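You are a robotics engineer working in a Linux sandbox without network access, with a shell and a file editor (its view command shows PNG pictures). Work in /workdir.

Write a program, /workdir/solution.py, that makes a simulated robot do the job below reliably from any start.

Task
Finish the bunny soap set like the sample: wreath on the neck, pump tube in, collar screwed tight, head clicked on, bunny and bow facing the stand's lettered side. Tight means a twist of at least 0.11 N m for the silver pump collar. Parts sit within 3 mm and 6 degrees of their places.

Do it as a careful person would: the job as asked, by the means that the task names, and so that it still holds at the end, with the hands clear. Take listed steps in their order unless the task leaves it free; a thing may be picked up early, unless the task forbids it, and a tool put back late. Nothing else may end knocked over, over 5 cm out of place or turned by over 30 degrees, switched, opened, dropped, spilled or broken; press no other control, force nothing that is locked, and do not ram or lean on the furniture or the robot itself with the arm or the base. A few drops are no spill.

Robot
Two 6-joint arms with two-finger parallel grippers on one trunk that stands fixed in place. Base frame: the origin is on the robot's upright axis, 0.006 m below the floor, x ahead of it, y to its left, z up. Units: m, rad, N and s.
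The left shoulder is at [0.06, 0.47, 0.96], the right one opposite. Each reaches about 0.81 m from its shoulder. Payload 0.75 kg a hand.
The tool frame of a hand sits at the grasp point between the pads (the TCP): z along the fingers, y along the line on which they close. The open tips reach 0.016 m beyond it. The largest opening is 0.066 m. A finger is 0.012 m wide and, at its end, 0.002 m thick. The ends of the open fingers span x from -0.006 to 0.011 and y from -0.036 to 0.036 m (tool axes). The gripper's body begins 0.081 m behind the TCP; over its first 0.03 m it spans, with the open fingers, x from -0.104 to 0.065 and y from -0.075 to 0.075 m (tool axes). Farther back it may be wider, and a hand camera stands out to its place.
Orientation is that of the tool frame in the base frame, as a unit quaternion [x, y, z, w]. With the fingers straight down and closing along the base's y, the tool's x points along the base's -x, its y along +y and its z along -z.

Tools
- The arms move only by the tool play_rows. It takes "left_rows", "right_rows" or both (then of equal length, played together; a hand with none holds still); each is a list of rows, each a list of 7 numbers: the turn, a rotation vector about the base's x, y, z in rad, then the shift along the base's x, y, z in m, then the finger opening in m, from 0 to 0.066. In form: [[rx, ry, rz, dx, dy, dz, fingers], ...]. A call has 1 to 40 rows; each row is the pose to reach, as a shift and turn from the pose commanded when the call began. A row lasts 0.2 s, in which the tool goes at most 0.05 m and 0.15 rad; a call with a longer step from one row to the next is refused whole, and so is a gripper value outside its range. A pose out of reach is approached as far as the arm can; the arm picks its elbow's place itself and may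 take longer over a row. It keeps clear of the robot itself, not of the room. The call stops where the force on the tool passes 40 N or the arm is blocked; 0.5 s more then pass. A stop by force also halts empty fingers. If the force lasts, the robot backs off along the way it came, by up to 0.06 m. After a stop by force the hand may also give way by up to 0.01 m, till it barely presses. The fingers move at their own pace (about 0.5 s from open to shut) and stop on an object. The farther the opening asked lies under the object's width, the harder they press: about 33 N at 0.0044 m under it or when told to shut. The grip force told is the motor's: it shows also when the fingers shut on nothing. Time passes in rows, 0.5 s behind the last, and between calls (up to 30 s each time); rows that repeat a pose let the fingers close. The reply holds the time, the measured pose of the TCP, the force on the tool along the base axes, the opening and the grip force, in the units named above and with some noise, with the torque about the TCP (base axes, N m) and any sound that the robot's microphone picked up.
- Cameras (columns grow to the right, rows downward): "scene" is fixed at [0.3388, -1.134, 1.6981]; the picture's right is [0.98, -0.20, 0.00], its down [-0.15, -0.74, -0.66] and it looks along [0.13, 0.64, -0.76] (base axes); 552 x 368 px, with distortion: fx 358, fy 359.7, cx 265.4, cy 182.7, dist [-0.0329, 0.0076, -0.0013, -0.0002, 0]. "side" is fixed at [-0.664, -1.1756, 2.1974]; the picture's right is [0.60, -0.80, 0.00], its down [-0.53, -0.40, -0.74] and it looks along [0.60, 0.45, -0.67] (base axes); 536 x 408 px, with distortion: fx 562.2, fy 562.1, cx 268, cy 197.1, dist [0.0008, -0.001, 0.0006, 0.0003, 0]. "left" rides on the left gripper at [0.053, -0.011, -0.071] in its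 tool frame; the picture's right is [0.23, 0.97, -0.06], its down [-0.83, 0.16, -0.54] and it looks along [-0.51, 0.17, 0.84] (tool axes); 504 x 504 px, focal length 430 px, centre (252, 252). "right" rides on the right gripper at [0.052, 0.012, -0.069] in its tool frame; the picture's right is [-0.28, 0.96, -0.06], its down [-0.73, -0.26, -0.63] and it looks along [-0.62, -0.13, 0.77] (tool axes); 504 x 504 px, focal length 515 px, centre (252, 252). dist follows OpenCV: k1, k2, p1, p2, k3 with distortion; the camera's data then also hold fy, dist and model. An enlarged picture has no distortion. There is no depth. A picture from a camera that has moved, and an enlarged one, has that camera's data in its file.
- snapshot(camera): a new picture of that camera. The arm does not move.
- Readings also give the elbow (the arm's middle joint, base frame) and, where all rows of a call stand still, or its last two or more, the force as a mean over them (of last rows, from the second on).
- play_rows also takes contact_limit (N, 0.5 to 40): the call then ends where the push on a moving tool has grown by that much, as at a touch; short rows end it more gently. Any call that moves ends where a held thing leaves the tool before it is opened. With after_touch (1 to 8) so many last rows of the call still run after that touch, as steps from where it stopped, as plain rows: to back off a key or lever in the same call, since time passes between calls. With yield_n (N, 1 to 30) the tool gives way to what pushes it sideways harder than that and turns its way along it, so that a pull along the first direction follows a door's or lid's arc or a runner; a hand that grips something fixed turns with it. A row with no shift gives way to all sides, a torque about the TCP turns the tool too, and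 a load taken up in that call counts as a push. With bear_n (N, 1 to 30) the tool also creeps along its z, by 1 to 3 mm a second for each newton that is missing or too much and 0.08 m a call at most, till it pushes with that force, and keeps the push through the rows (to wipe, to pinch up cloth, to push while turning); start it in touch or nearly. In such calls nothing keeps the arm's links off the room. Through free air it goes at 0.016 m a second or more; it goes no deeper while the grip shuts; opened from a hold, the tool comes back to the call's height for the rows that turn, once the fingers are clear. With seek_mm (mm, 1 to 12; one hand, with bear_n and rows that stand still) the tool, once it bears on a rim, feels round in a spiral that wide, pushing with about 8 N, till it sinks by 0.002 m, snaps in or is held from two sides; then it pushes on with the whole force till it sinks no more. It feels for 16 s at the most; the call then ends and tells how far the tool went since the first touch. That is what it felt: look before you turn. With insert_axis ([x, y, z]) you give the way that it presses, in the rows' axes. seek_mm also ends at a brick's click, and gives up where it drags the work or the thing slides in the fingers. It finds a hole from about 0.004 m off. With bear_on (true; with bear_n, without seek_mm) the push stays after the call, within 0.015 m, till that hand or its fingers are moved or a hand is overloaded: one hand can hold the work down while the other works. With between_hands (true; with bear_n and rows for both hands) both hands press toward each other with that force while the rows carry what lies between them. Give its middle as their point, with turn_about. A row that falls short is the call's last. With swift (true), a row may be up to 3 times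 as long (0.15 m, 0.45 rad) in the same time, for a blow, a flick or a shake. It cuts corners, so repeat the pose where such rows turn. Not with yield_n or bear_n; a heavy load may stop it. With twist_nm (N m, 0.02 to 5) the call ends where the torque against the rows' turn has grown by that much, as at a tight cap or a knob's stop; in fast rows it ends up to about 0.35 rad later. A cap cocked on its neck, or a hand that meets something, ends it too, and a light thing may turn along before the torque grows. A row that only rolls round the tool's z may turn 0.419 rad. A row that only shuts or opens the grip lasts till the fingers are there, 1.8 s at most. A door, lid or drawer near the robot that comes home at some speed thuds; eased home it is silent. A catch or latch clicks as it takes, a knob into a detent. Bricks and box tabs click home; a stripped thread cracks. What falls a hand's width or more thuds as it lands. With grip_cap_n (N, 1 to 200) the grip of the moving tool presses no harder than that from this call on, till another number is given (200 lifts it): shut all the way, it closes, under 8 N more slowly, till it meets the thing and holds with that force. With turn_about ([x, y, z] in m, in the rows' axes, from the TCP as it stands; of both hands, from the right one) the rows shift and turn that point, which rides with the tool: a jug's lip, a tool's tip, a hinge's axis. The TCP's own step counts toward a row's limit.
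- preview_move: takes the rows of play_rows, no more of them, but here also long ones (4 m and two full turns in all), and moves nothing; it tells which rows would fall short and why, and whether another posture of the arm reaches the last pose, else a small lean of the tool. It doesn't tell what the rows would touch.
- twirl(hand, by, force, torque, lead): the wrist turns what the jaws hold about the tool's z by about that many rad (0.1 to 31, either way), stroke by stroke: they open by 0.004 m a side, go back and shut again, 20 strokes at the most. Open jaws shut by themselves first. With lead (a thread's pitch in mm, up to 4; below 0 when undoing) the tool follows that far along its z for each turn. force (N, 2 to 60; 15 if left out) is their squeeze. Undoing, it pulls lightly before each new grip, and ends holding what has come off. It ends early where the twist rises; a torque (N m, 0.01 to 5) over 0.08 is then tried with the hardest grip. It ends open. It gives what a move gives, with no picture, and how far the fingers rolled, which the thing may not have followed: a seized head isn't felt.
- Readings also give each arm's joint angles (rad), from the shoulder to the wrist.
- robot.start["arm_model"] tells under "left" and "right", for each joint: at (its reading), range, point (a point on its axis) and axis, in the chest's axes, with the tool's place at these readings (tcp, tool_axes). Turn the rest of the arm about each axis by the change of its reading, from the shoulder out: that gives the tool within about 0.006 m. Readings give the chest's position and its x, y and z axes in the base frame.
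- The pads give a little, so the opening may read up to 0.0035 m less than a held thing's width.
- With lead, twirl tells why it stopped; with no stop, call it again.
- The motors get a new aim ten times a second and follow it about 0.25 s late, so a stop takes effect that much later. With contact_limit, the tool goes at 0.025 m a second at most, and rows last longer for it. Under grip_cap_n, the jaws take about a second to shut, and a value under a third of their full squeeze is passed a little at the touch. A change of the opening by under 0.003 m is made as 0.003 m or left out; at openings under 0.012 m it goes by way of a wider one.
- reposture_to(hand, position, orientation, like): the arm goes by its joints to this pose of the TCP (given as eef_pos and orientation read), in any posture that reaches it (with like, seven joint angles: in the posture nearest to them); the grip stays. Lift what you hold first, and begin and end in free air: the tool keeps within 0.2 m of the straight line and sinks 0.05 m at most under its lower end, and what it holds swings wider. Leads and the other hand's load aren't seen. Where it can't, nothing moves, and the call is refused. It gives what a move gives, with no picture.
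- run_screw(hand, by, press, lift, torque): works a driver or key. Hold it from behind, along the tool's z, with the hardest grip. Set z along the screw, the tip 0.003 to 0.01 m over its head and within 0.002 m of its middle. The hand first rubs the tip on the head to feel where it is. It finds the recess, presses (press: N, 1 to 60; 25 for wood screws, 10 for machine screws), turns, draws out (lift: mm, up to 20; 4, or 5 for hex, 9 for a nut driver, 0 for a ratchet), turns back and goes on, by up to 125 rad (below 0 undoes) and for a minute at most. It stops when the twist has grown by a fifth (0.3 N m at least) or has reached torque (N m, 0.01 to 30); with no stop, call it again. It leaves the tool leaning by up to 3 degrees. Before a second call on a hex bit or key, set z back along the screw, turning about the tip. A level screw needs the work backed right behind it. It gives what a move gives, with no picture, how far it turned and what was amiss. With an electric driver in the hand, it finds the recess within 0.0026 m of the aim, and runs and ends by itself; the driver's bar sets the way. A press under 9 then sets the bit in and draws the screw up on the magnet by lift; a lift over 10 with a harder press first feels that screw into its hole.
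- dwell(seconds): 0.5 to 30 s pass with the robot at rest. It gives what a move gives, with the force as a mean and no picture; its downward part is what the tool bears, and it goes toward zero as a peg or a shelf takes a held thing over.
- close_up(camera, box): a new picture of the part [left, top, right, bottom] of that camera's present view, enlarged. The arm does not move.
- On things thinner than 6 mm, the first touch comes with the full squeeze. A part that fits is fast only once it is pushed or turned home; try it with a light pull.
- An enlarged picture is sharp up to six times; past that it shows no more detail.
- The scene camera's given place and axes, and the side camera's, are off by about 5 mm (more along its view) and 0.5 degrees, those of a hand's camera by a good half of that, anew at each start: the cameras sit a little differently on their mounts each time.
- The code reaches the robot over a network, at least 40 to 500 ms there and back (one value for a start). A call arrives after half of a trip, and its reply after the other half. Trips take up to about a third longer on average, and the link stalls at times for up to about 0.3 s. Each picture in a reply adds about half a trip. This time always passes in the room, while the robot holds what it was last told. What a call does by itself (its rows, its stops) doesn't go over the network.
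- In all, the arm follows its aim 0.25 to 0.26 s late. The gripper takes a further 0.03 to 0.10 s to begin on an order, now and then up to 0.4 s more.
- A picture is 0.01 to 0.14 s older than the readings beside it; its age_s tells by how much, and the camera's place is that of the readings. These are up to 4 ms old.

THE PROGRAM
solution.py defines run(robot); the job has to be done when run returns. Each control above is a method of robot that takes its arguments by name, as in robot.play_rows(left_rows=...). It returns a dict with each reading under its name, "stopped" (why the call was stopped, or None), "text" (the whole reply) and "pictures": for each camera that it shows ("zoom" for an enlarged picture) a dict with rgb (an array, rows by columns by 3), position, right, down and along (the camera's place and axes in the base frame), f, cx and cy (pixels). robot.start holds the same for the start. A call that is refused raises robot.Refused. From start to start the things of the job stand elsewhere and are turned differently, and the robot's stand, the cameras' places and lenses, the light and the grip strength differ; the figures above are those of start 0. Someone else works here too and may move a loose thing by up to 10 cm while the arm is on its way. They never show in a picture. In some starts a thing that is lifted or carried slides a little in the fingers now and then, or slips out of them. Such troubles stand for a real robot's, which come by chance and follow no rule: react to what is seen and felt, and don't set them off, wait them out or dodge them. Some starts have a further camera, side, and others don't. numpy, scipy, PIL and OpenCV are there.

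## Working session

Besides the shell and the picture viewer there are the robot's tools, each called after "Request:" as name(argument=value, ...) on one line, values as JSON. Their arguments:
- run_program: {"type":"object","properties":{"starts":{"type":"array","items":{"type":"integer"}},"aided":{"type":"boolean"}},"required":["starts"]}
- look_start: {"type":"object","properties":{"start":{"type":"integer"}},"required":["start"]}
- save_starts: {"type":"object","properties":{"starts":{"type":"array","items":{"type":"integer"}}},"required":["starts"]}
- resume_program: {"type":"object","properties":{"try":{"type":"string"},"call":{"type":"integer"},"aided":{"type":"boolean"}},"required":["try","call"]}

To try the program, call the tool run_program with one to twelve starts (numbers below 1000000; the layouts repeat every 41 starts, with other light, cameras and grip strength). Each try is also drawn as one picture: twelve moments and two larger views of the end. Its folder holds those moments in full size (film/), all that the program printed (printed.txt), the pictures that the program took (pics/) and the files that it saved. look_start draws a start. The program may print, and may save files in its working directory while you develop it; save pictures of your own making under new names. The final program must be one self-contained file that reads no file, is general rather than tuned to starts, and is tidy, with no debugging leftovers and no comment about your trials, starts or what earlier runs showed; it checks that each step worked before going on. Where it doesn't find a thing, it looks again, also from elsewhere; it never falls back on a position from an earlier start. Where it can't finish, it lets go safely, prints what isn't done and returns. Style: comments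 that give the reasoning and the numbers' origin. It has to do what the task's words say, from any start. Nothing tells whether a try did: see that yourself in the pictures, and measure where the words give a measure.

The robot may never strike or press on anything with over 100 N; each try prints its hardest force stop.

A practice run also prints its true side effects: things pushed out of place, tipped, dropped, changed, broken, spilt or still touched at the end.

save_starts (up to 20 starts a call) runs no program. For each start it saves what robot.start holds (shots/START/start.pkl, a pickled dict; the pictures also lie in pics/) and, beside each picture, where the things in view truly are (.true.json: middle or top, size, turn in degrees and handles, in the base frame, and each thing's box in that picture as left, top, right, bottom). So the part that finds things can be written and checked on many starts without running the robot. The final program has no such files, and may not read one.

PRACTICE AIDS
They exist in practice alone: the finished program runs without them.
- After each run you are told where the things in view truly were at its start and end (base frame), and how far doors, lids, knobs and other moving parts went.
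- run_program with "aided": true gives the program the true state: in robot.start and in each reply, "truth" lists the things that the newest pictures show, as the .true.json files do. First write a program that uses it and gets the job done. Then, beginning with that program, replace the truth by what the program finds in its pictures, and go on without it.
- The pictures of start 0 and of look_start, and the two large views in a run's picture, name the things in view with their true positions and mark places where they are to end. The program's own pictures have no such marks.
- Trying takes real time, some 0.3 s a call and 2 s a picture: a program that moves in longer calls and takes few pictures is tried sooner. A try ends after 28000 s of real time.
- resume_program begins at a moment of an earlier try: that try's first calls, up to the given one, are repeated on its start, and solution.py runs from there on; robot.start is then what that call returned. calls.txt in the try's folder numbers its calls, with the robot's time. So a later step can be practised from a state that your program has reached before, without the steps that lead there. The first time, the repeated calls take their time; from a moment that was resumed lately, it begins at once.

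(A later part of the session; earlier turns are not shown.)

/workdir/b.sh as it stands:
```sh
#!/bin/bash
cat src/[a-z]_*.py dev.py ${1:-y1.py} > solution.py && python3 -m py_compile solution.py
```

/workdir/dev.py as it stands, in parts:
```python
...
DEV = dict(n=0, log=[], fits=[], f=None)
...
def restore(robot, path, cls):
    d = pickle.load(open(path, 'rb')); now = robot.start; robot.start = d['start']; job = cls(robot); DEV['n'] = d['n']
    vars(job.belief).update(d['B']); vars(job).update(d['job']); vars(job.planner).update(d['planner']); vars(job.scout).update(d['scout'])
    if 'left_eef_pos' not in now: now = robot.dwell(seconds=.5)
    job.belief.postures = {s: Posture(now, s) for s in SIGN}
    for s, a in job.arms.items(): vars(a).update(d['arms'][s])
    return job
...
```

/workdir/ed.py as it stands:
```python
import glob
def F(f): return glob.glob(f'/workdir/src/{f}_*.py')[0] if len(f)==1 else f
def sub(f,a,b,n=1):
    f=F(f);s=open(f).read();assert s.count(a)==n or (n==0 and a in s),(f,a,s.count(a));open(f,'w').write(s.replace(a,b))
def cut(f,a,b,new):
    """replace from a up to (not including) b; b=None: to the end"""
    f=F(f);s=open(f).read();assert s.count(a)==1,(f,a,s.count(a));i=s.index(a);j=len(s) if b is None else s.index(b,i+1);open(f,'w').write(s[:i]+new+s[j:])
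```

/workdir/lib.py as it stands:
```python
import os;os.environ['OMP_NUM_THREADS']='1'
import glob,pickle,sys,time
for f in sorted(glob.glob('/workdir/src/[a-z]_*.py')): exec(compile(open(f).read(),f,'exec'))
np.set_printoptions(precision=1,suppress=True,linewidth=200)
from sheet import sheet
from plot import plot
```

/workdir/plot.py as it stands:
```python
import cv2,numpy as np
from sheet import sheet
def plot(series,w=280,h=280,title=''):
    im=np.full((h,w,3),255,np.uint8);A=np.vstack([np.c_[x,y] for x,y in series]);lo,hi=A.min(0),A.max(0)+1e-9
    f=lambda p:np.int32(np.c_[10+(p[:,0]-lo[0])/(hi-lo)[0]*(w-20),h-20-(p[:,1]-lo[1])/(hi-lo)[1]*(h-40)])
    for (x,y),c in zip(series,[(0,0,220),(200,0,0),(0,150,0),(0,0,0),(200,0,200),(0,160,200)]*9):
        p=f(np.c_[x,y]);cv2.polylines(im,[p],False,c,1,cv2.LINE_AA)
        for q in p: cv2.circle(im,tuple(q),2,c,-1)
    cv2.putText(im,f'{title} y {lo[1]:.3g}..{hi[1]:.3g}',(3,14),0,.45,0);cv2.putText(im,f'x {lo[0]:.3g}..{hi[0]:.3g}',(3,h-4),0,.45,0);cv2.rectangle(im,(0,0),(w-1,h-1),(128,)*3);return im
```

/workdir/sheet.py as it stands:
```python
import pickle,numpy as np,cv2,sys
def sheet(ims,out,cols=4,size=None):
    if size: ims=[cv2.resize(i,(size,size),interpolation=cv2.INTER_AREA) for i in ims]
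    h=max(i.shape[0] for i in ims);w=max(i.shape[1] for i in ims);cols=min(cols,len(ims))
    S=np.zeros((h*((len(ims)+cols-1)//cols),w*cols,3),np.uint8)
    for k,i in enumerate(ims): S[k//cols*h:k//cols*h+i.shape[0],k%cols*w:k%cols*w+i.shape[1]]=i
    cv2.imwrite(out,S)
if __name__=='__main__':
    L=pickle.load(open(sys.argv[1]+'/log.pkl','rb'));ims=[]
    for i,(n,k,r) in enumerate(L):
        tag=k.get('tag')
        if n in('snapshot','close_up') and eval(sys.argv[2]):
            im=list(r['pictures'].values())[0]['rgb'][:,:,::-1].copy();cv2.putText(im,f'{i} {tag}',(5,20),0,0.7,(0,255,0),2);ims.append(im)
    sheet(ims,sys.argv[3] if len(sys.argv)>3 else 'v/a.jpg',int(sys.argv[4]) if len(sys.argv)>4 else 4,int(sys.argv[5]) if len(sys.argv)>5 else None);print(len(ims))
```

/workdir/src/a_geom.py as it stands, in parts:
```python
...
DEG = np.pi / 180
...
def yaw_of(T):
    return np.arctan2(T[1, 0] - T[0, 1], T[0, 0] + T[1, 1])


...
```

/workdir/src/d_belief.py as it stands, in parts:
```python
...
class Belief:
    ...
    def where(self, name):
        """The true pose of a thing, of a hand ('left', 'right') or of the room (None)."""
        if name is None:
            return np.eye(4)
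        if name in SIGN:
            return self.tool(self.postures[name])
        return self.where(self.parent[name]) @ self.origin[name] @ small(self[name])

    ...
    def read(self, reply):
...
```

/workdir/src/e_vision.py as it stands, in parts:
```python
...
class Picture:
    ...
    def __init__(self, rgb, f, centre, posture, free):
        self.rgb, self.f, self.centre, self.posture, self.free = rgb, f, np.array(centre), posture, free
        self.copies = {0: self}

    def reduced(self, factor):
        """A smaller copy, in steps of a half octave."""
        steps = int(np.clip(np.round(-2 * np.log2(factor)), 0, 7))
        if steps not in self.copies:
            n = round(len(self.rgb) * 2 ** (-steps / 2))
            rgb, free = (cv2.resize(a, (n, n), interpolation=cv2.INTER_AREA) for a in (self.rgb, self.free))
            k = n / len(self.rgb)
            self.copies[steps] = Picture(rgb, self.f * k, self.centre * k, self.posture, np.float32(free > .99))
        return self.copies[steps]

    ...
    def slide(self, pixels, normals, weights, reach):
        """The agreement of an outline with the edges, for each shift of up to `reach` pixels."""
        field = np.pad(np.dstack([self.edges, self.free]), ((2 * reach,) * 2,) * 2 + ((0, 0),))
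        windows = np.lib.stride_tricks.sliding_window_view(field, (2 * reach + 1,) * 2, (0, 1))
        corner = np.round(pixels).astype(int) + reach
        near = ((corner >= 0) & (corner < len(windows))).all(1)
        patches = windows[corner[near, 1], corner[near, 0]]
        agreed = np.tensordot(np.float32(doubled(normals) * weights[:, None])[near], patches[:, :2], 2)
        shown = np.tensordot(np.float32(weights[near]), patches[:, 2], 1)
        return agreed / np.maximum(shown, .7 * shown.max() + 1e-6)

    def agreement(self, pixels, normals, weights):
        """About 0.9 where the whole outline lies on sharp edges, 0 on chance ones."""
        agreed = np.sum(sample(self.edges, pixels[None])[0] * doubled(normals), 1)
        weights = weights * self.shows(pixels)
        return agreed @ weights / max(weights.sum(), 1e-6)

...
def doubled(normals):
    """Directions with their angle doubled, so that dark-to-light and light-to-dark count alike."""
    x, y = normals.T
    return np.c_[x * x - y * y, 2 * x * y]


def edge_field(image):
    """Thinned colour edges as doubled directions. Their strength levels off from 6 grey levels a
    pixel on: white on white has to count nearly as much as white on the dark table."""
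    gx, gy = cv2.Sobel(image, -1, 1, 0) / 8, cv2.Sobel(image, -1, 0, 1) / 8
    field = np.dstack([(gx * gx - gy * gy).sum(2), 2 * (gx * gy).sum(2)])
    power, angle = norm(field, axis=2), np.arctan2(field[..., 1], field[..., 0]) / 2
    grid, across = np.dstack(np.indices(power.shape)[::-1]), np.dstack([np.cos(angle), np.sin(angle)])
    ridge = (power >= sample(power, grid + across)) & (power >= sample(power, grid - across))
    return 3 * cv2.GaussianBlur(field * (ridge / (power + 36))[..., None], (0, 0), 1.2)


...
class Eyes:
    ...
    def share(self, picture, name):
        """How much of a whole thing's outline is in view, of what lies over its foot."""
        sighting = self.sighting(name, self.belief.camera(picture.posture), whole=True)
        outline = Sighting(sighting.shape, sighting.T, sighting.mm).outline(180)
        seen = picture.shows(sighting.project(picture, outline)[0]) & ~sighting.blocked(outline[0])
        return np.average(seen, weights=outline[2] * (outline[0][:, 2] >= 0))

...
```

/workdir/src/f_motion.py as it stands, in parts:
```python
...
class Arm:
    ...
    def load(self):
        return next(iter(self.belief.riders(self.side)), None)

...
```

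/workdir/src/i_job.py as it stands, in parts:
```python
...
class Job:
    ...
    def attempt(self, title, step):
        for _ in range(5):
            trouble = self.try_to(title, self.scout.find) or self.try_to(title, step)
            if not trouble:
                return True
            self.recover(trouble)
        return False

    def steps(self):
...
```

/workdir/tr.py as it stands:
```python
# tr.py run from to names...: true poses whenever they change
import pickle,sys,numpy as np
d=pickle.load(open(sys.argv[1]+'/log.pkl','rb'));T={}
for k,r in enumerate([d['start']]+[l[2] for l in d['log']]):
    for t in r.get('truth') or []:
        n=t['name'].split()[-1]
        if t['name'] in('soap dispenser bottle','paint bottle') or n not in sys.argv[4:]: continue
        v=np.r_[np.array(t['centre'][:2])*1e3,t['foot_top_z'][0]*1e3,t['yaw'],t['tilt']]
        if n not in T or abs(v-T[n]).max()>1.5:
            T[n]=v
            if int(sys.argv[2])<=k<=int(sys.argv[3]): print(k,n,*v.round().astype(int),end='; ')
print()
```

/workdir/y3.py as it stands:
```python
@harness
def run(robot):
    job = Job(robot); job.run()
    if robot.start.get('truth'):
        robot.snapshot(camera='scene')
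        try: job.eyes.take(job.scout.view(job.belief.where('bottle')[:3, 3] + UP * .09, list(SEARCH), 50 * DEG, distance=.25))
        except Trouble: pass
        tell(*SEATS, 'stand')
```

```bash
cd /workdir; free -m | head -2; df -h . | tail -1; du -sh runs | cut -f1; ls -d runs/028*; ls runs/028_start58; tail -3 runs/028_start58/dev.txt | cut -c1-150; cat runs/028_start58/printed.txt | tail -5; tail -2 runs/028_start58/calls.txt | cut -c1-150; tail -1 runs/028_start46/dev.txt; grep -B14 -A16 "recover (stopped" runs/028_start52/dev.txt | cut -c1-170
```

```text
               total        used        free      shared  buff/cache   available
Mem:            3984         304        3733          13         141        3679
/dev/vda        252G  6.1G   76G   8% /
4.6G
runs/028_start46
runs/028_start52
runs/028_start53
runs/028_start54
runs/028_start56
runs/028_start58
runs/028_start59
runs/028_start60
calls.txt
cp_bottle_within_.pkl
cp_pump_tube_in.pkl
cp_wreath_on_the_.pkl
dev.txt
film
film.png
pics
printed.txt
solution.py
89 step 0.3 0.2
90 . l [406.2 283.  924.3] F 1 0 2 T -0.04 o 22.1 0  
90 step 0.6 -0.2
90 147.6 s play_rows
91 149.1 s play_rows
555 wall 3201.2609384059906 cpu 437.491156396
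78 fit wreath 0.55 chi 0 0.2d 0.1mm
79 . l [448.7 204.5 906.5] F 1 0 2 T 0.02 o 29.8 0  
80 . l [448.3 203.8 906. ] F 0 -1 2 T 0.02 o 29.8 0  
80 trim 1.7 2 0.6 q3 1.39
81 . l [448.  202.7 899.4] F 0 -1 3 T -0.03 o 29.8 0  
81 step 0.6 0.4
82 . l [447.4 202.4 893.4] F 0 -1 2 T -0.03 o 29.8 0  
82 step 1.1 1.0
83 . l [447.7 202.1 892.5] F 1 0 2 T -0.03 o 29.8 0  
83 step 1.3 0.1
83 < sink ([452.3 199.5 890.7]) = 8.341e-05
84 . l [447.8 202.2 892.3] F 0 0 2 T -0.01 o 23.5 6 {'grip_cap_n': 6} 
85 . l [447.8 202.2 892.3] F 1 0 3 T -0.04 o 23.1 31 {'grip_cap_n': 30} 
86 ! l [448.7 202.7 922. ] F -2 1 -1 T 0.05 o 0.0 26  {'stopped': 'stopped in row 5 (left hand): the held thing left the tool; the commanded pose is now the measured one'
86 > recover (stopped in row 5 (left hand): the held thing left the tool; the commanded pose is now the measured one)
87 . r [ 331.6 -360.3 1068.5] F -1 0 -4 T 0.01 o 65.9 0  
88 . l [448.8 202.8 922. ] F -2 1 0 T 0.03 o 10.1 0  
89 . l [ 449.9  201.8 1065.6] F -7 5 -3 T 0.0 o 10.1 0  
90 . l [ 322.4  362.1 1068.2] F -2 1 -1 T 0.01 o 10.1 0  
91 . l [ 321.9  362.  1054.9] F 0 -1 2 T -0.04 o 10.1 0  
92 . l [ 350.9  258.4 1017.5] F -4 2 -2 T -0.01 o 10.1 0  
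93 . l [ 352.3  258.1 1016.3] F -5 3 -2 T 0.0 o 10.1 0  
94 . l [ 352.4  258.3 1016.2] F 2 -1 1 T 0.02 o 65.9 0  
94 < view ([451.7 202.9 765.2] (sample stand bottle holder tube wreath soap bow collar head) 0.3491) = left
98 fit other 0.70 chi 0 0.2d 0.0mm
98 fit holder 0.74 chi 1 0.3d 0.3mm
98 fit tube 0.59 chi 1 0.3d 0.3mm
98 fit wreath 0.12 chi 18 2.4d 4.2mm
98 fit bow 0.77 chi 0 0.1d 0.4mm
98 fit collar 0.68 chi 0 0.7d 0.1mm
98 fit head 0.76 chi 1 0.1d 0.5mm
```

```bash
cd /workdir && python3 - <<'EOF'
from ed import *
cut('e',"        near = ((corner >= 0)","    def agreement(",'''        near = np.flatnonzero(((corner >= 0) & (corner < len(windows))).all(1))
        wanted = np.float32(np.c_[doubled(normals), np.ones(len(pixels))] * weights[:, None])
        sums = sum(np.einsum('nc,ncij->cij', wanted[k], windows[corner[k, 1], corner[k, 0]])
                   for k in np.array_split(near, 1 + reach ** 2 // 500))  # in batches, to save memory
        return (sums[0] + sums[1]) / np.maximum(sums[2], .7 * sums[2].max() + 1e-6)

''')
sub('e',"np.dstack(np.indices(power.shape)[::-1])","np.dstack(np.indices(power.shape, np.float32)[::-1])")
EOF
python3 /tmp/m.py; ./b.sh y3.py
```

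```text
base 138
sample True 409; stand True 409; bottle True 471; holder True 471; tube True 487; wreath True 495; soap True 495; bow True 495; collar True 495; head True 495; 
```

Request:
run_program(starts=[53,54,55,56,57,58,59,60], aided=true)

```text
start 53: the program ran to its end; ended at 1377 s after 839 calls; force stops 0; side effects: none; picture: runs/029_start53/film.png
truly, at the start (base frame, m): marble soap stand middle [0.488, 0.07, 0.772], turned -111.0 degrees; small bunny bottle middle [0.411, 0.329, 0.823], turned -57.0 degrees; paper rose wreath middle [0.358, 0.097, 0.769], turned 180.0 degrees; white pump tube middle [0.44, 0.221, 0.841], turned -71.0 degrees; purple satin bow middle [0.316, -0.148, 0.77], turned -162.0 degrees; oval guest soap middle [0.39, 0.003, 0.773], turned -36.0 degrees; silver pump collar middle [0.338, 0.181, 0.772], turned -63.0 degrees; silver pump head middle [0.327, 0.013, 0.772], turned 58.0 degrees; sample soap set middle [0.413, -0.145, 0.858], turned -104.0 degrees; tall pump holder middle [0.44, 0.221, 0.82], turned -87.0 degrees; flat paintbrush middle [0.594, -0.09, 0.768], turned -13.0 degrees; scalloped paper plate middle [0.643, 0.203, 0.812], turned -68.0 degrees; glitter jar lid middle [0.464, 0.555, 0.886], turned -78.0 degrees; sealed sequin box middle [0.589, 0.416, 0.78], turned -53.0 degrees; soap dispenser bottle middle [0.753, -0.307, 0.807], turned -70.0 degrees; glitter jar middle [0.464, 0.555, 0.827], turned -78.0 degrees
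truly, at the end (base frame, m): marble soap stand middle [0.488, 0.07, 0.772], turned -111.0 degrees; small bunny bottle middle [0.426, 0.139, 0.823], turned 101.0 degrees; paper rose wreath middle [0.426, 0.138, 0.867], turned 12.0 degrees; white pump tube middle [0.427, 0.139, 0.846], turned 167.0 degrees; purple satin bow middle [0.429, 0.14, 0.893], turned 102.0 degrees; oval guest soap middle [0.475, 0.041, 0.782], turned 69.0 degrees; silver pump collar middle [0.426, 0.139, 0.88], turned -72.0 degrees; silver pump head middle [0.424, 0.152, 0.915], turned 102.0 degrees; tall pump holder middle [0.44, 0.221, 0.82], turned -87.0 degrees; sample soap set middle [0.413, -0.145, 0.858], turned -104.0 degrees; scalloped paper plate middle [0.643, 0.203, 0.812], turned -68.0 degrees; glitter jar lid middle [0.464, 0.555, 0.886], turned -78.0 degrees; sealed sequin box middle [0.589, 0.416, 0.78], turned -53.0 degrees; black plastic tray middle [0.589, 0.416, 0.77], turned -53.0 degrees; glitter jar middle [0.464, 0.555, 0.827], turned -78.0 degrees
bottle on the stand: stopped in row 5 (left hand): the held thing left the tool; the commanded pose is now the measured one
bottle on the stand: not found: bottle
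bottle on the stand: not found: bottle
bottle on the stand: not found: bottle
bottle on the stand: not found: bottle
Not done: bottle on the stand, all parts in their places

start 54: the program ran to its end; ended at 824 s after 539 calls; force stops 0; side effects: none; picture: runs/029_start54/film.png
truly, at the start (base frame, m): marble soap stand middle [0.42, -0.046, 0.765], turned -151.0 degrees; small bunny bottle middle [0.393, 0.101, 0.819], turned 38.0 degrees; paper rose wreath middle [0.292, 0.118, 0.763], turned -147.0 degrees; white pump tube middle [0.341, 0.226, 0.837], turned 179.0 degrees; purple satin bow middle [0.282, 0.043, 0.764], turned -13.0 degrees; oval guest soap middle [0.274, -0.263, 0.767], turned -90.0 degrees; silver pump collar middle [0.228, 0.069, 0.765], turned 33.0 degrees; silver pump head middle [0.287, -0.102, 0.766], turned -59.0 degrees; sample soap set middle [0.357, -0.211, 0.856], turned -92.0 degrees; tall pump holder middle [0.341, 0.226, 0.816], turned -97.0 degrees; glitter jar lid middle [0.384, 0.448, 0.878], turned -129.0 degrees; flat paintbrush middle [0.534, -0.144, 0.761], turned -2.0 degrees; paint bottle cap middle [0.53, 0.446, 0.991], turned -22.0 degrees; sealed sequin box middle [0.453, 0.281, 0.772], turned -70.0 degrees; scalloped paper plate middle [0.545, 0.122, 0.806], turned -68.0 degrees; black plastic tray middle [0.453, 0.281, 0.763], turned -70.0 degrees
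truly, at the end (base frame, m): marble soap stand middle [0.42, -0.046, 0.765], turned -151.0 degrees; small bunny bottle middle [0.448, -0.031, 0.828], turned -152.0 degrees; paper rose wreath middle [0.447, -0.031, 0.874], turned 68.0 degrees; white pump tube middle [0.447, -0.031, 0.852], turned -133.0 degrees; purple satin bow middle [0.446, -0.028, 0.901], turned -153.0 degrees; oval guest soap middle [0.389, -0.061, 0.776], turned 29.0 degrees; silver pump collar middle [0.447, -0.031, 0.887], turned 29.0 degrees; silver pump head middle [0.434, -0.037, 0.925], turned -154.0 degrees; tall pump holder middle [0.341, 0.226, 0.816], turned -97.0 degrees; scalloped paper plate middle [0.545, 0.122, 0.806], turned -68.0 degrees; wrapped napkin pack middle [0.571, 0.13, 0.803], turned -67.0 degrees; sample soap set middle [0.357, -0.211, 0.856], turned -92.0 degrees; sealed sequin box middle [0.453, 0.281, 0.772], turned -70.0 degrees; gel pen cap middle [0.604, 0.078, 0.763], turned 91.0 degrees; black plastic tray middle [0.453, 0.281, 0.763], turned -70.0 degrees; flat paintbrush middle [0.534, -0.144, 0.761], turned -2.0 degrees
truly, parts that move: white craft case lid turns from 0 (shut) to 105 (open) degrees: -0 at the start, -0 to -0 on the way, -0 at the end
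bow on: the bow is not to be seen where it should be
The soap set is finished.

start 55: the program ran to its end; ended at 1060 s after 603 calls; force stops 0; side effects: none; picture: runs/029_start55/film.png
truly, at the start (base frame, m): marble soap stand middle [0.418, -0.055, 0.761], turned -157.0 degrees; small bunny bottle middle [0.355, 0.23, 0.82], turned -104.0 degrees; paper rose wreath middle [0.359, 0.148, 0.758], turned -80.0 degrees; white pump tube middle [0.456, 0.119, 0.84], turned -165.0 degrees; purple satin bow middle [0.349, 0.06, 0.759], turned 28.0 degrees; oval guest soap middle [0.296, 0.015, 0.763], turned 66.0 degrees; silver pump collar middle [0.299, -0.127, 0.761], turned 4.0 degrees; silver pump head middle [0.279, -0.19, 0.762], turned 19.0 degrees; sample soap set middle [0.386, -0.223, 0.861], turned -98.0 degrees; tall pump holder middle [0.456, 0.119, 0.817], turned -94.0 degrees; flat paintbrush middle [0.629, -0.232, 0.756], turned -11.0 degrees; sealed sequin box middle [0.501, 0.286, 0.768], turned -117.0 degrees; scalloped paper plate middle [0.62, 0.106, 0.801], turned -71.0 degrees; black plastic tray middle [0.501, 0.286, 0.758], turned -117.0 degrees; wrapped napkin pack middle [0.647, 0.113, 0.798], turned -70.0 degrees
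truly, at the end (base frame, m): marble soap stand middle [0.418, -0.055, 0.761], turned -157.0 degrees; small bunny bottle middle [0.452, -0.042, 0.83], turned -155.0 degrees; paper rose wreath middle [0.452, -0.042, 0.88], turned 78.0 degrees; white pump tube middle [0.452, -0.041, 0.856], turned 15.0 degrees; purple satin bow middle [0.451, -0.038, 0.91], turned -157.0 degrees; oval guest soap middle [0.386, -0.071, 0.773], turned -156.0 degrees; silver pump collar middle [0.452, -0.042, 0.895], turned 52.0 degrees; silver pump head middle [0.438, -0.048, 0.936], turned -155.0 degrees; tall pump holder middle [0.456, 0.119, 0.817], turned -94.0 degrees; sample soap set middle [0.386, -0.223, 0.861], turned -98.0 degrees; scalloped paper plate middle [0.62, 0.106, 0.801], turned -71.0 degrees; wrapped napkin pack middle [0.647, 0.113, 0.798], turned -70.0 degrees; sealed sequin box middle [0.501, 0.286, 0.768], turned -117.0 degrees; black plastic tray middle [0.501, 0.286, 0.758], turned -117.0 degrees; glitter jar lid middle [0.481, 0.451, 0.864], turned -133.0 degrees; flat paintbrush middle [0.629, -0.232, 0.756], turned -11.0 degrees
wreath on the neck: the wreath is not to be seen where it should be
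The soap set is finished.

start 56: the simulator could not run this start; take another

start 57: the simulator could not run this start; take another

start 58: the program ran to its end; ended at 850 s after 491 calls; force stops 0; side effects: none; picture: runs/029_start58/film.png
truly, at the start (base frame, m): marble soap stand middle [0.509, -0.004, 0.774], turned -158.0 degrees; small bunny bottle middle [0.435, 0.141, 0.83], turned -81.0 degrees; paper rose wreath middle [0.328, -0.289, 0.771], turned -73.0 degrees; white pump tube middle [0.405, 0.283, 0.849], turned -18.0 degrees; purple satin bow middle [0.337, 0.105, 0.772], turned 88.0 degrees; oval guest soap middle [0.32, -0.071, 0.776], turned 138.0 degrees; silver pump collar middle [0.338, 0.013, 0.774], turned 79.0 degrees; silver pump head middle [0.377, -0.12, 0.775], turned 108.0 degrees; sample soap set middle [0.46, -0.182, 0.869], turned -88.0 degrees; tall pump holder middle [0.405, 0.283, 0.827], turned -58.0 degrees; scalloped paper plate middle [0.624, 0.16, 0.816], turned -64.0 degrees; wrapped napkin pack middle [0.652, 0.172, 0.815], turned -63.0 degrees; sealed sequin box middle [0.574, 0.348, 0.781], turned -94.0 degrees; black plastic tray middle [0.574, 0.348, 0.771], turned -94.0 degrees; flat paintbrush middle [0.63, -0.189, 0.77], turned -28.0 degrees
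truly, at the end (base frame, m): marble soap stand middle [0.509, -0.004, 0.774], turned -158.0 degrees; small bunny bottle middle [0.539, 0.009, 0.84], turned -156.0 degrees; paper rose wreath middle [0.539, 0.01, 0.888], turned -29.0 degrees; white pump tube middle [0.539, 0.009, 0.865], turned -63.0 degrees; purple satin bow middle [0.537, 0.012, 0.916], turned -156.0 degrees; oval guest soap middle [0.477, -0.018, 0.785], turned -158.0 degrees; silver pump collar middle [0.538, 0.009, 0.901], turned -87.0 degrees; silver pump head middle [0.525, 0.004, 0.94], turned -157.0 degrees; scalloped paper plate middle [0.624, 0.16, 0.816], turned -64.0 degrees; tall pump holder middle [0.405, 0.283, 0.827], turned -58.0 degrees; wrapped napkin pack middle [0.652, 0.172, 0.815], turned -63.0 degrees; sample soap set middle [0.46, -0.182, 0.869], turned -88.0 degrees; sealed sequin box middle [0.574, 0.348, 0.781], turned -94.0 degrees; black plastic tray middle [0.574, 0.348, 0.771], turned -94.0 degrees; gel pen middle [0.764, 0.132, 0.771], turned 95.0 degrees; flat paintbrush middle [0.63, -0.189, 0.77], turned -28.0 degrees
truly, parts that move: white craft case lid turns from 0 (shut) to 105 (open) degrees: -0 at the start, -0 to -0 on the way, -0 at the end
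The soap set is finished.

start 59: the program ran to its end; ended at 911 s after 565 calls; force stops 0; side effects: none; picture: runs/029_start59/film.png
truly, at the start (base frame, m): marble soap stand middle [0.49, -0.028, 0.768], turned 68.0 degrees; small bunny bottle middle [0.425, 0.294, 0.823], turned 130.0 degrees; paper rose wreath middle [0.377, 0.144, 0.766], turned 61.0 degrees; white pump tube middle [0.49, 0.169, 0.842], turned 84.0 degrees; purple satin bow middle [0.378, -0.092, 0.767], turned 71.0 degrees; oval guest soap middle [0.334, -0.263, 0.77], turned 34.0 degrees; silver pump collar middle [0.349, -0.168, 0.768], turned -147.0 degrees; silver pump head middle [0.365, -0.02, 0.769], turned -112.0 degrees; sample soap set middle [0.453, -0.201, 0.861], turned -102.0 degrees; tall pump holder middle [0.49, 0.169, 0.82], turned -72.0 degrees; flat paintbrush middle [0.678, -0.194, 0.764], turned -16.0 degrees; soap dispenser bottle middle [0.76, -0.386, 0.803], turned -72.0 degrees; scalloped paper plate middle [0.672, 0.128, 0.811], turned -71.0 degrees; sealed sequin box middle [0.582, 0.306, 0.776], turned -119.0 degrees; black plastic tray middle [0.582, 0.306, 0.766], turned -119.0 degrees; wrapped napkin pack middle [0.701, 0.136, 0.81], turned -70.0 degrees
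truly, at the end (base frame, m): marble soap stand middle [0.489, -0.029, 0.768], turned 68.0 degrees; small bunny bottle middle [0.476, -0.059, 0.832], turned 68.0 degrees; paper rose wreath middle [0.477, -0.06, 0.879], turned -82.0 degrees; white pump tube middle [0.477, -0.059, 0.857], turned -147.0 degrees; purple satin bow middle [0.48, -0.061, 0.906], turned 68.0 degrees; oval guest soap middle [0.5, 0.002, 0.779], turned 68.0 degrees; silver pump collar middle [0.476, -0.059, 0.892], turned -139.0 degrees; silver pump head middle [0.482, -0.046, 0.93], turned 66.0 degrees; sample soap set middle [0.453, -0.201, 0.861], turned -102.0 degrees; glitter jar lid middle [0.522, 0.491, 0.876], turned -103.0 degrees; glitter jar middle [0.522, 0.491, 0.82], turned -103.0 degrees; tall pump holder middle [0.49, 0.169, 0.82], turned -72.0 degrees; paint bottle cap middle [0.683, 0.396, 0.994], turned -13.0 degrees; paint bottle middle [0.683, 0.396, 0.949], turned -13.0 degrees; sealed sequin box middle [0.582, 0.306, 0.776], turned -119.0 degrees; flat paintbrush middle [0.678, -0.194, 0.764], turned -16.0 degrees
soap on the stand: the soap sits 2.6 mm and 1 degrees off
The soap set is finished.

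start 60: the simulator could not run this start; take another
```

```bash
cd /workdir && python3 - <<'EOF'
from ed import *
s=open(F('e')).read()
if "self.copies = {0: self}" in s:
    sub('e',"self.copies = {0: self}","self.copies = {}")
    sub('e',"        if steps not in self.copies:","        if steps and steps not in self.copies:")
    sub('e',"        return self.copies[steps]","        return self.copies.get(steps, self)")
EOF
cat > rp2.py <<'EOF'
# offline replay of a run from a checkpoint: replies come from the log, pictures from pics/
from lib import *
import json
exec(open('dev.py').read());checkpoint=lambda *a:None
class End(BaseException): pass
def load_pic(run,n):
    f=glob.glob(f'{run}/pics/{n:03d}_*.png')[0];d=json.load(open(f[:-3]+'json'));d['rgb']=cv2.imread(f)[:,:,::-1].copy();return {f[:-4].split('_')[-1]:d}
def resume(run,cp):
    d=pickle.load(open(f'{run}/log.pkl','rb'));log=d['log'];path=glob.glob(f'{run}/cp_{cp}*')[0];n0=pickle.load(open(path,'rb'))['n']
    class R:
        start=[d['start'],*[l[2] for l in log[:n0] if 'left_eef_pos' in l[2]]][-1]
        class Refused(Exception): pass
        def __getattr__(s,name):
            def f(**k):
                if DEV['n']>=len(log) or (log[DEV['n']][0]=='play_rows')!=(name=='play_rows'): raise End(DEV['n'])
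                r=dict(log[DEV['n']][2]);DEV['n']+=1
                if name in('snapshot','close_up'): p=list(load_pic(run,DEV['n']).values())[0];r['pictures']={'zoom':p,k['camera']:p}
                return r
            return f
    return restore(R(),path,Job),log
EOF
cat > t7.py <<'EOF'
import rp2;from rp2 import *
rp2.say=lambda *a:None
job,log=resume('runs/029_start53','bottle_on');B=job.belief;om=job.eyes.measure;ims=[]
def m(p,n,whole=False):
    r=om(p,n,whole)
    if whole and n=='bottle':
        print(DEV['n'],f'{r:.2f} share {job.eyes.share(p,n):.2f}',B.where(n)[:2,3]*1e3,round(yaw_of(B.where(n))/DEG),end='; ')
    return r
job.eyes.measure=m
s=job.scout.seek
def seek(*a):
    r=s(*a);print()
    if r or DEV['n']>518: print(r,B.where('bottle')[:3,3]*1e3,yaw_of(B.where('bottle'))/DEG,__import__('resource').getrusage(0).ru_maxrss//1024);sys.exit()
job.scout.seek=seek
job.attempt(*job.steps()[-2])
EOF
python3 t7.py; python3 tr.py runs/029_start53 480 520 bottle
```

```text
490 bottle 426 139 764 101 0; Traceback (most recent call last):
  File "/workdir/t7.py", line 15, in <module>
    job.attempt(*job.steps()[-2])
    ~~~~~~~~~~~^^^^^^^^^^^^^^^^^^
  File "<string>", line 91, in _a
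  File "/workdir/src/i_job.py", line 425, in attempt
    trouble = self.try_to(title, self.scout.find) or self.try_to(title, step)
                                                     ~~~~~~~~~~~^^^^^^^^^^^^^
  File "/workdir/src/i_job.py", line 418, in try_to
    action()
    ~~~~~~^^
  File "/workdir/src/i_job.py", line 443, in <lambda>
    ('bottle on the stand', lambda: self.put_on('bottle')),
                                    ~~~~~~~~~~~^^^^^^^^^^
  File "/workdir/src/i_job.py", line 221, in put_on
    seen = self.bring(name, self.seat(name))
  File "/workdir/src/i_job.py", line 161, in bring
    self.pick(arm, name, move)
    ~~~~~~~~~^^^^^^^^^^^^^^^^^
  File "/workdir/src/i_job.py", line 98, in pick
    self.grasp(arm, name, move)
    ~~~~~~~~~~^^^^^^^^^^^^^^^^^
  File "<string>", line 66, in w
  File "/workdir/src/i_job.py", line 84, in grasp
    look()
    ~~~~^^
  File "/workdir/src/i_job.py", line 79, in look
    self.check(arm.side, name)
    ~~~~~~~~~~^^^^^^^^^^^^^^^^
  File "/workdir/src/i_job.py", line 44, in check
    seen = self.eyes.look(side, *family)
  File "/workdir/src/e_vision.py", line 303, in look
    picture = self.close_up(side, *names)
  File "/workdir/src/e_vision.py", line 245, in close_up
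    return self.take(side, [x - half, y - half, x + half, y + half])
           ~~~~~~~~~^^^^^^^^^^^^^^^^^^^^^^^^^^^^^^^^^^^^^^^^^^^^^^^^
  File "/workdir/src/e_vision.py", line 212, in take
    shot = self.robot.close_up(camera=side, box=box)['pictures']['zoom']
           ~~~~~~~~~~~~~~~~~~~^^^^^^^^^^^^^^^^^^^^^^
  File "/workdir/rp2.py", line 17, in f
    if name in('snapshot','close_up'): p=list(load_pic(run,DEV['n']).values())[0];r['pictures']={'zoom':p,k['camera']:p}
                                              ~~~~~~~~^^^^^^^^^^^^^^
  File "/workdir/rp2.py", line 7, in load_pic
    f=glob.glob(f'{run}/pics/{n:03d}_*.png')[0];d=json.load(open(f[:-3]+'json'));d['rgb']=cv2.imread(f)[:,:,::-1].copy();return {f[:-4].split('_')[-1]:d}
      ~~~~~~~~~~~~~~~~~~~~~~~~~~~~~~~~~~~~~~^^^
IndexError: list index out of range
```

```bash
cd /workdir && ls runs/029_start53/pics | grep png | wc -l; ls runs/029_start53/pics | grep png | tail -n +70 | head -20 | cut -c1-3 | tr '\n' ' '; echo; grep -c close_up runs/029_start53/calls.txt; grep "CHECKPOINT bottle_on" runs/029_start53/dev.txt
```

```text
310
321 322 326 327 333 336 346 351 354 359 365 369 376 380 381 383 384 388 389 403 
295
469 CHECKPOINT bottle_on_the_
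```

```bash
cd /workdir && awk '$1>=466 && $1<=512 && $4!="play_rows"{printf "%s:%s ",$1,substr($4,1,2)}' runs/029_start53/calls.txt; echo; ls runs/029_start53/pics | grep png | awk -F_ '$1>=466 && $1<=512{printf "%s ",$0}'
```

```text
469:sn 476:cl 479:cl 496:cl 497:cl 498:cl 499:cl 505:cl 506:cl 507:cl 508:cl 511:cl 512:cl 
466_zoom.png 486_zoom.png 493_zoom.png 495_zoom.png 501_zoom.png 505_zoom.png 506_right.png 509_zoom.png 510_right.png 
```

```bash
cd /workdir && wc -l src/* && cat b.sh && ls runs | tail -20
```

```text
   221 src/a_geom.py
   116 src/b_parts.py
    69 src/c_kin.py
   155 src/d_belief.py
   325 src/e_vision.py
   341 src/f_motion.py
   263 src/g_plan.py
   184 src/h_scout.py
   458 src/i_job.py
  2132 total
#!/bin/bash
cat src/[a-z]_*.py dev.py ${1:-y1.py} > solution.py && python3 -m py_compile solution.py
027_start48
027_start49
027_start50
027_start52
028_start46
028_start52
028_start53
028_start54
028_start56
028_start58
028_start59
028_start60
029_start53
029_start54
029_start55
029_start56
029_start57
029_start58
029_start59
029_start60
```

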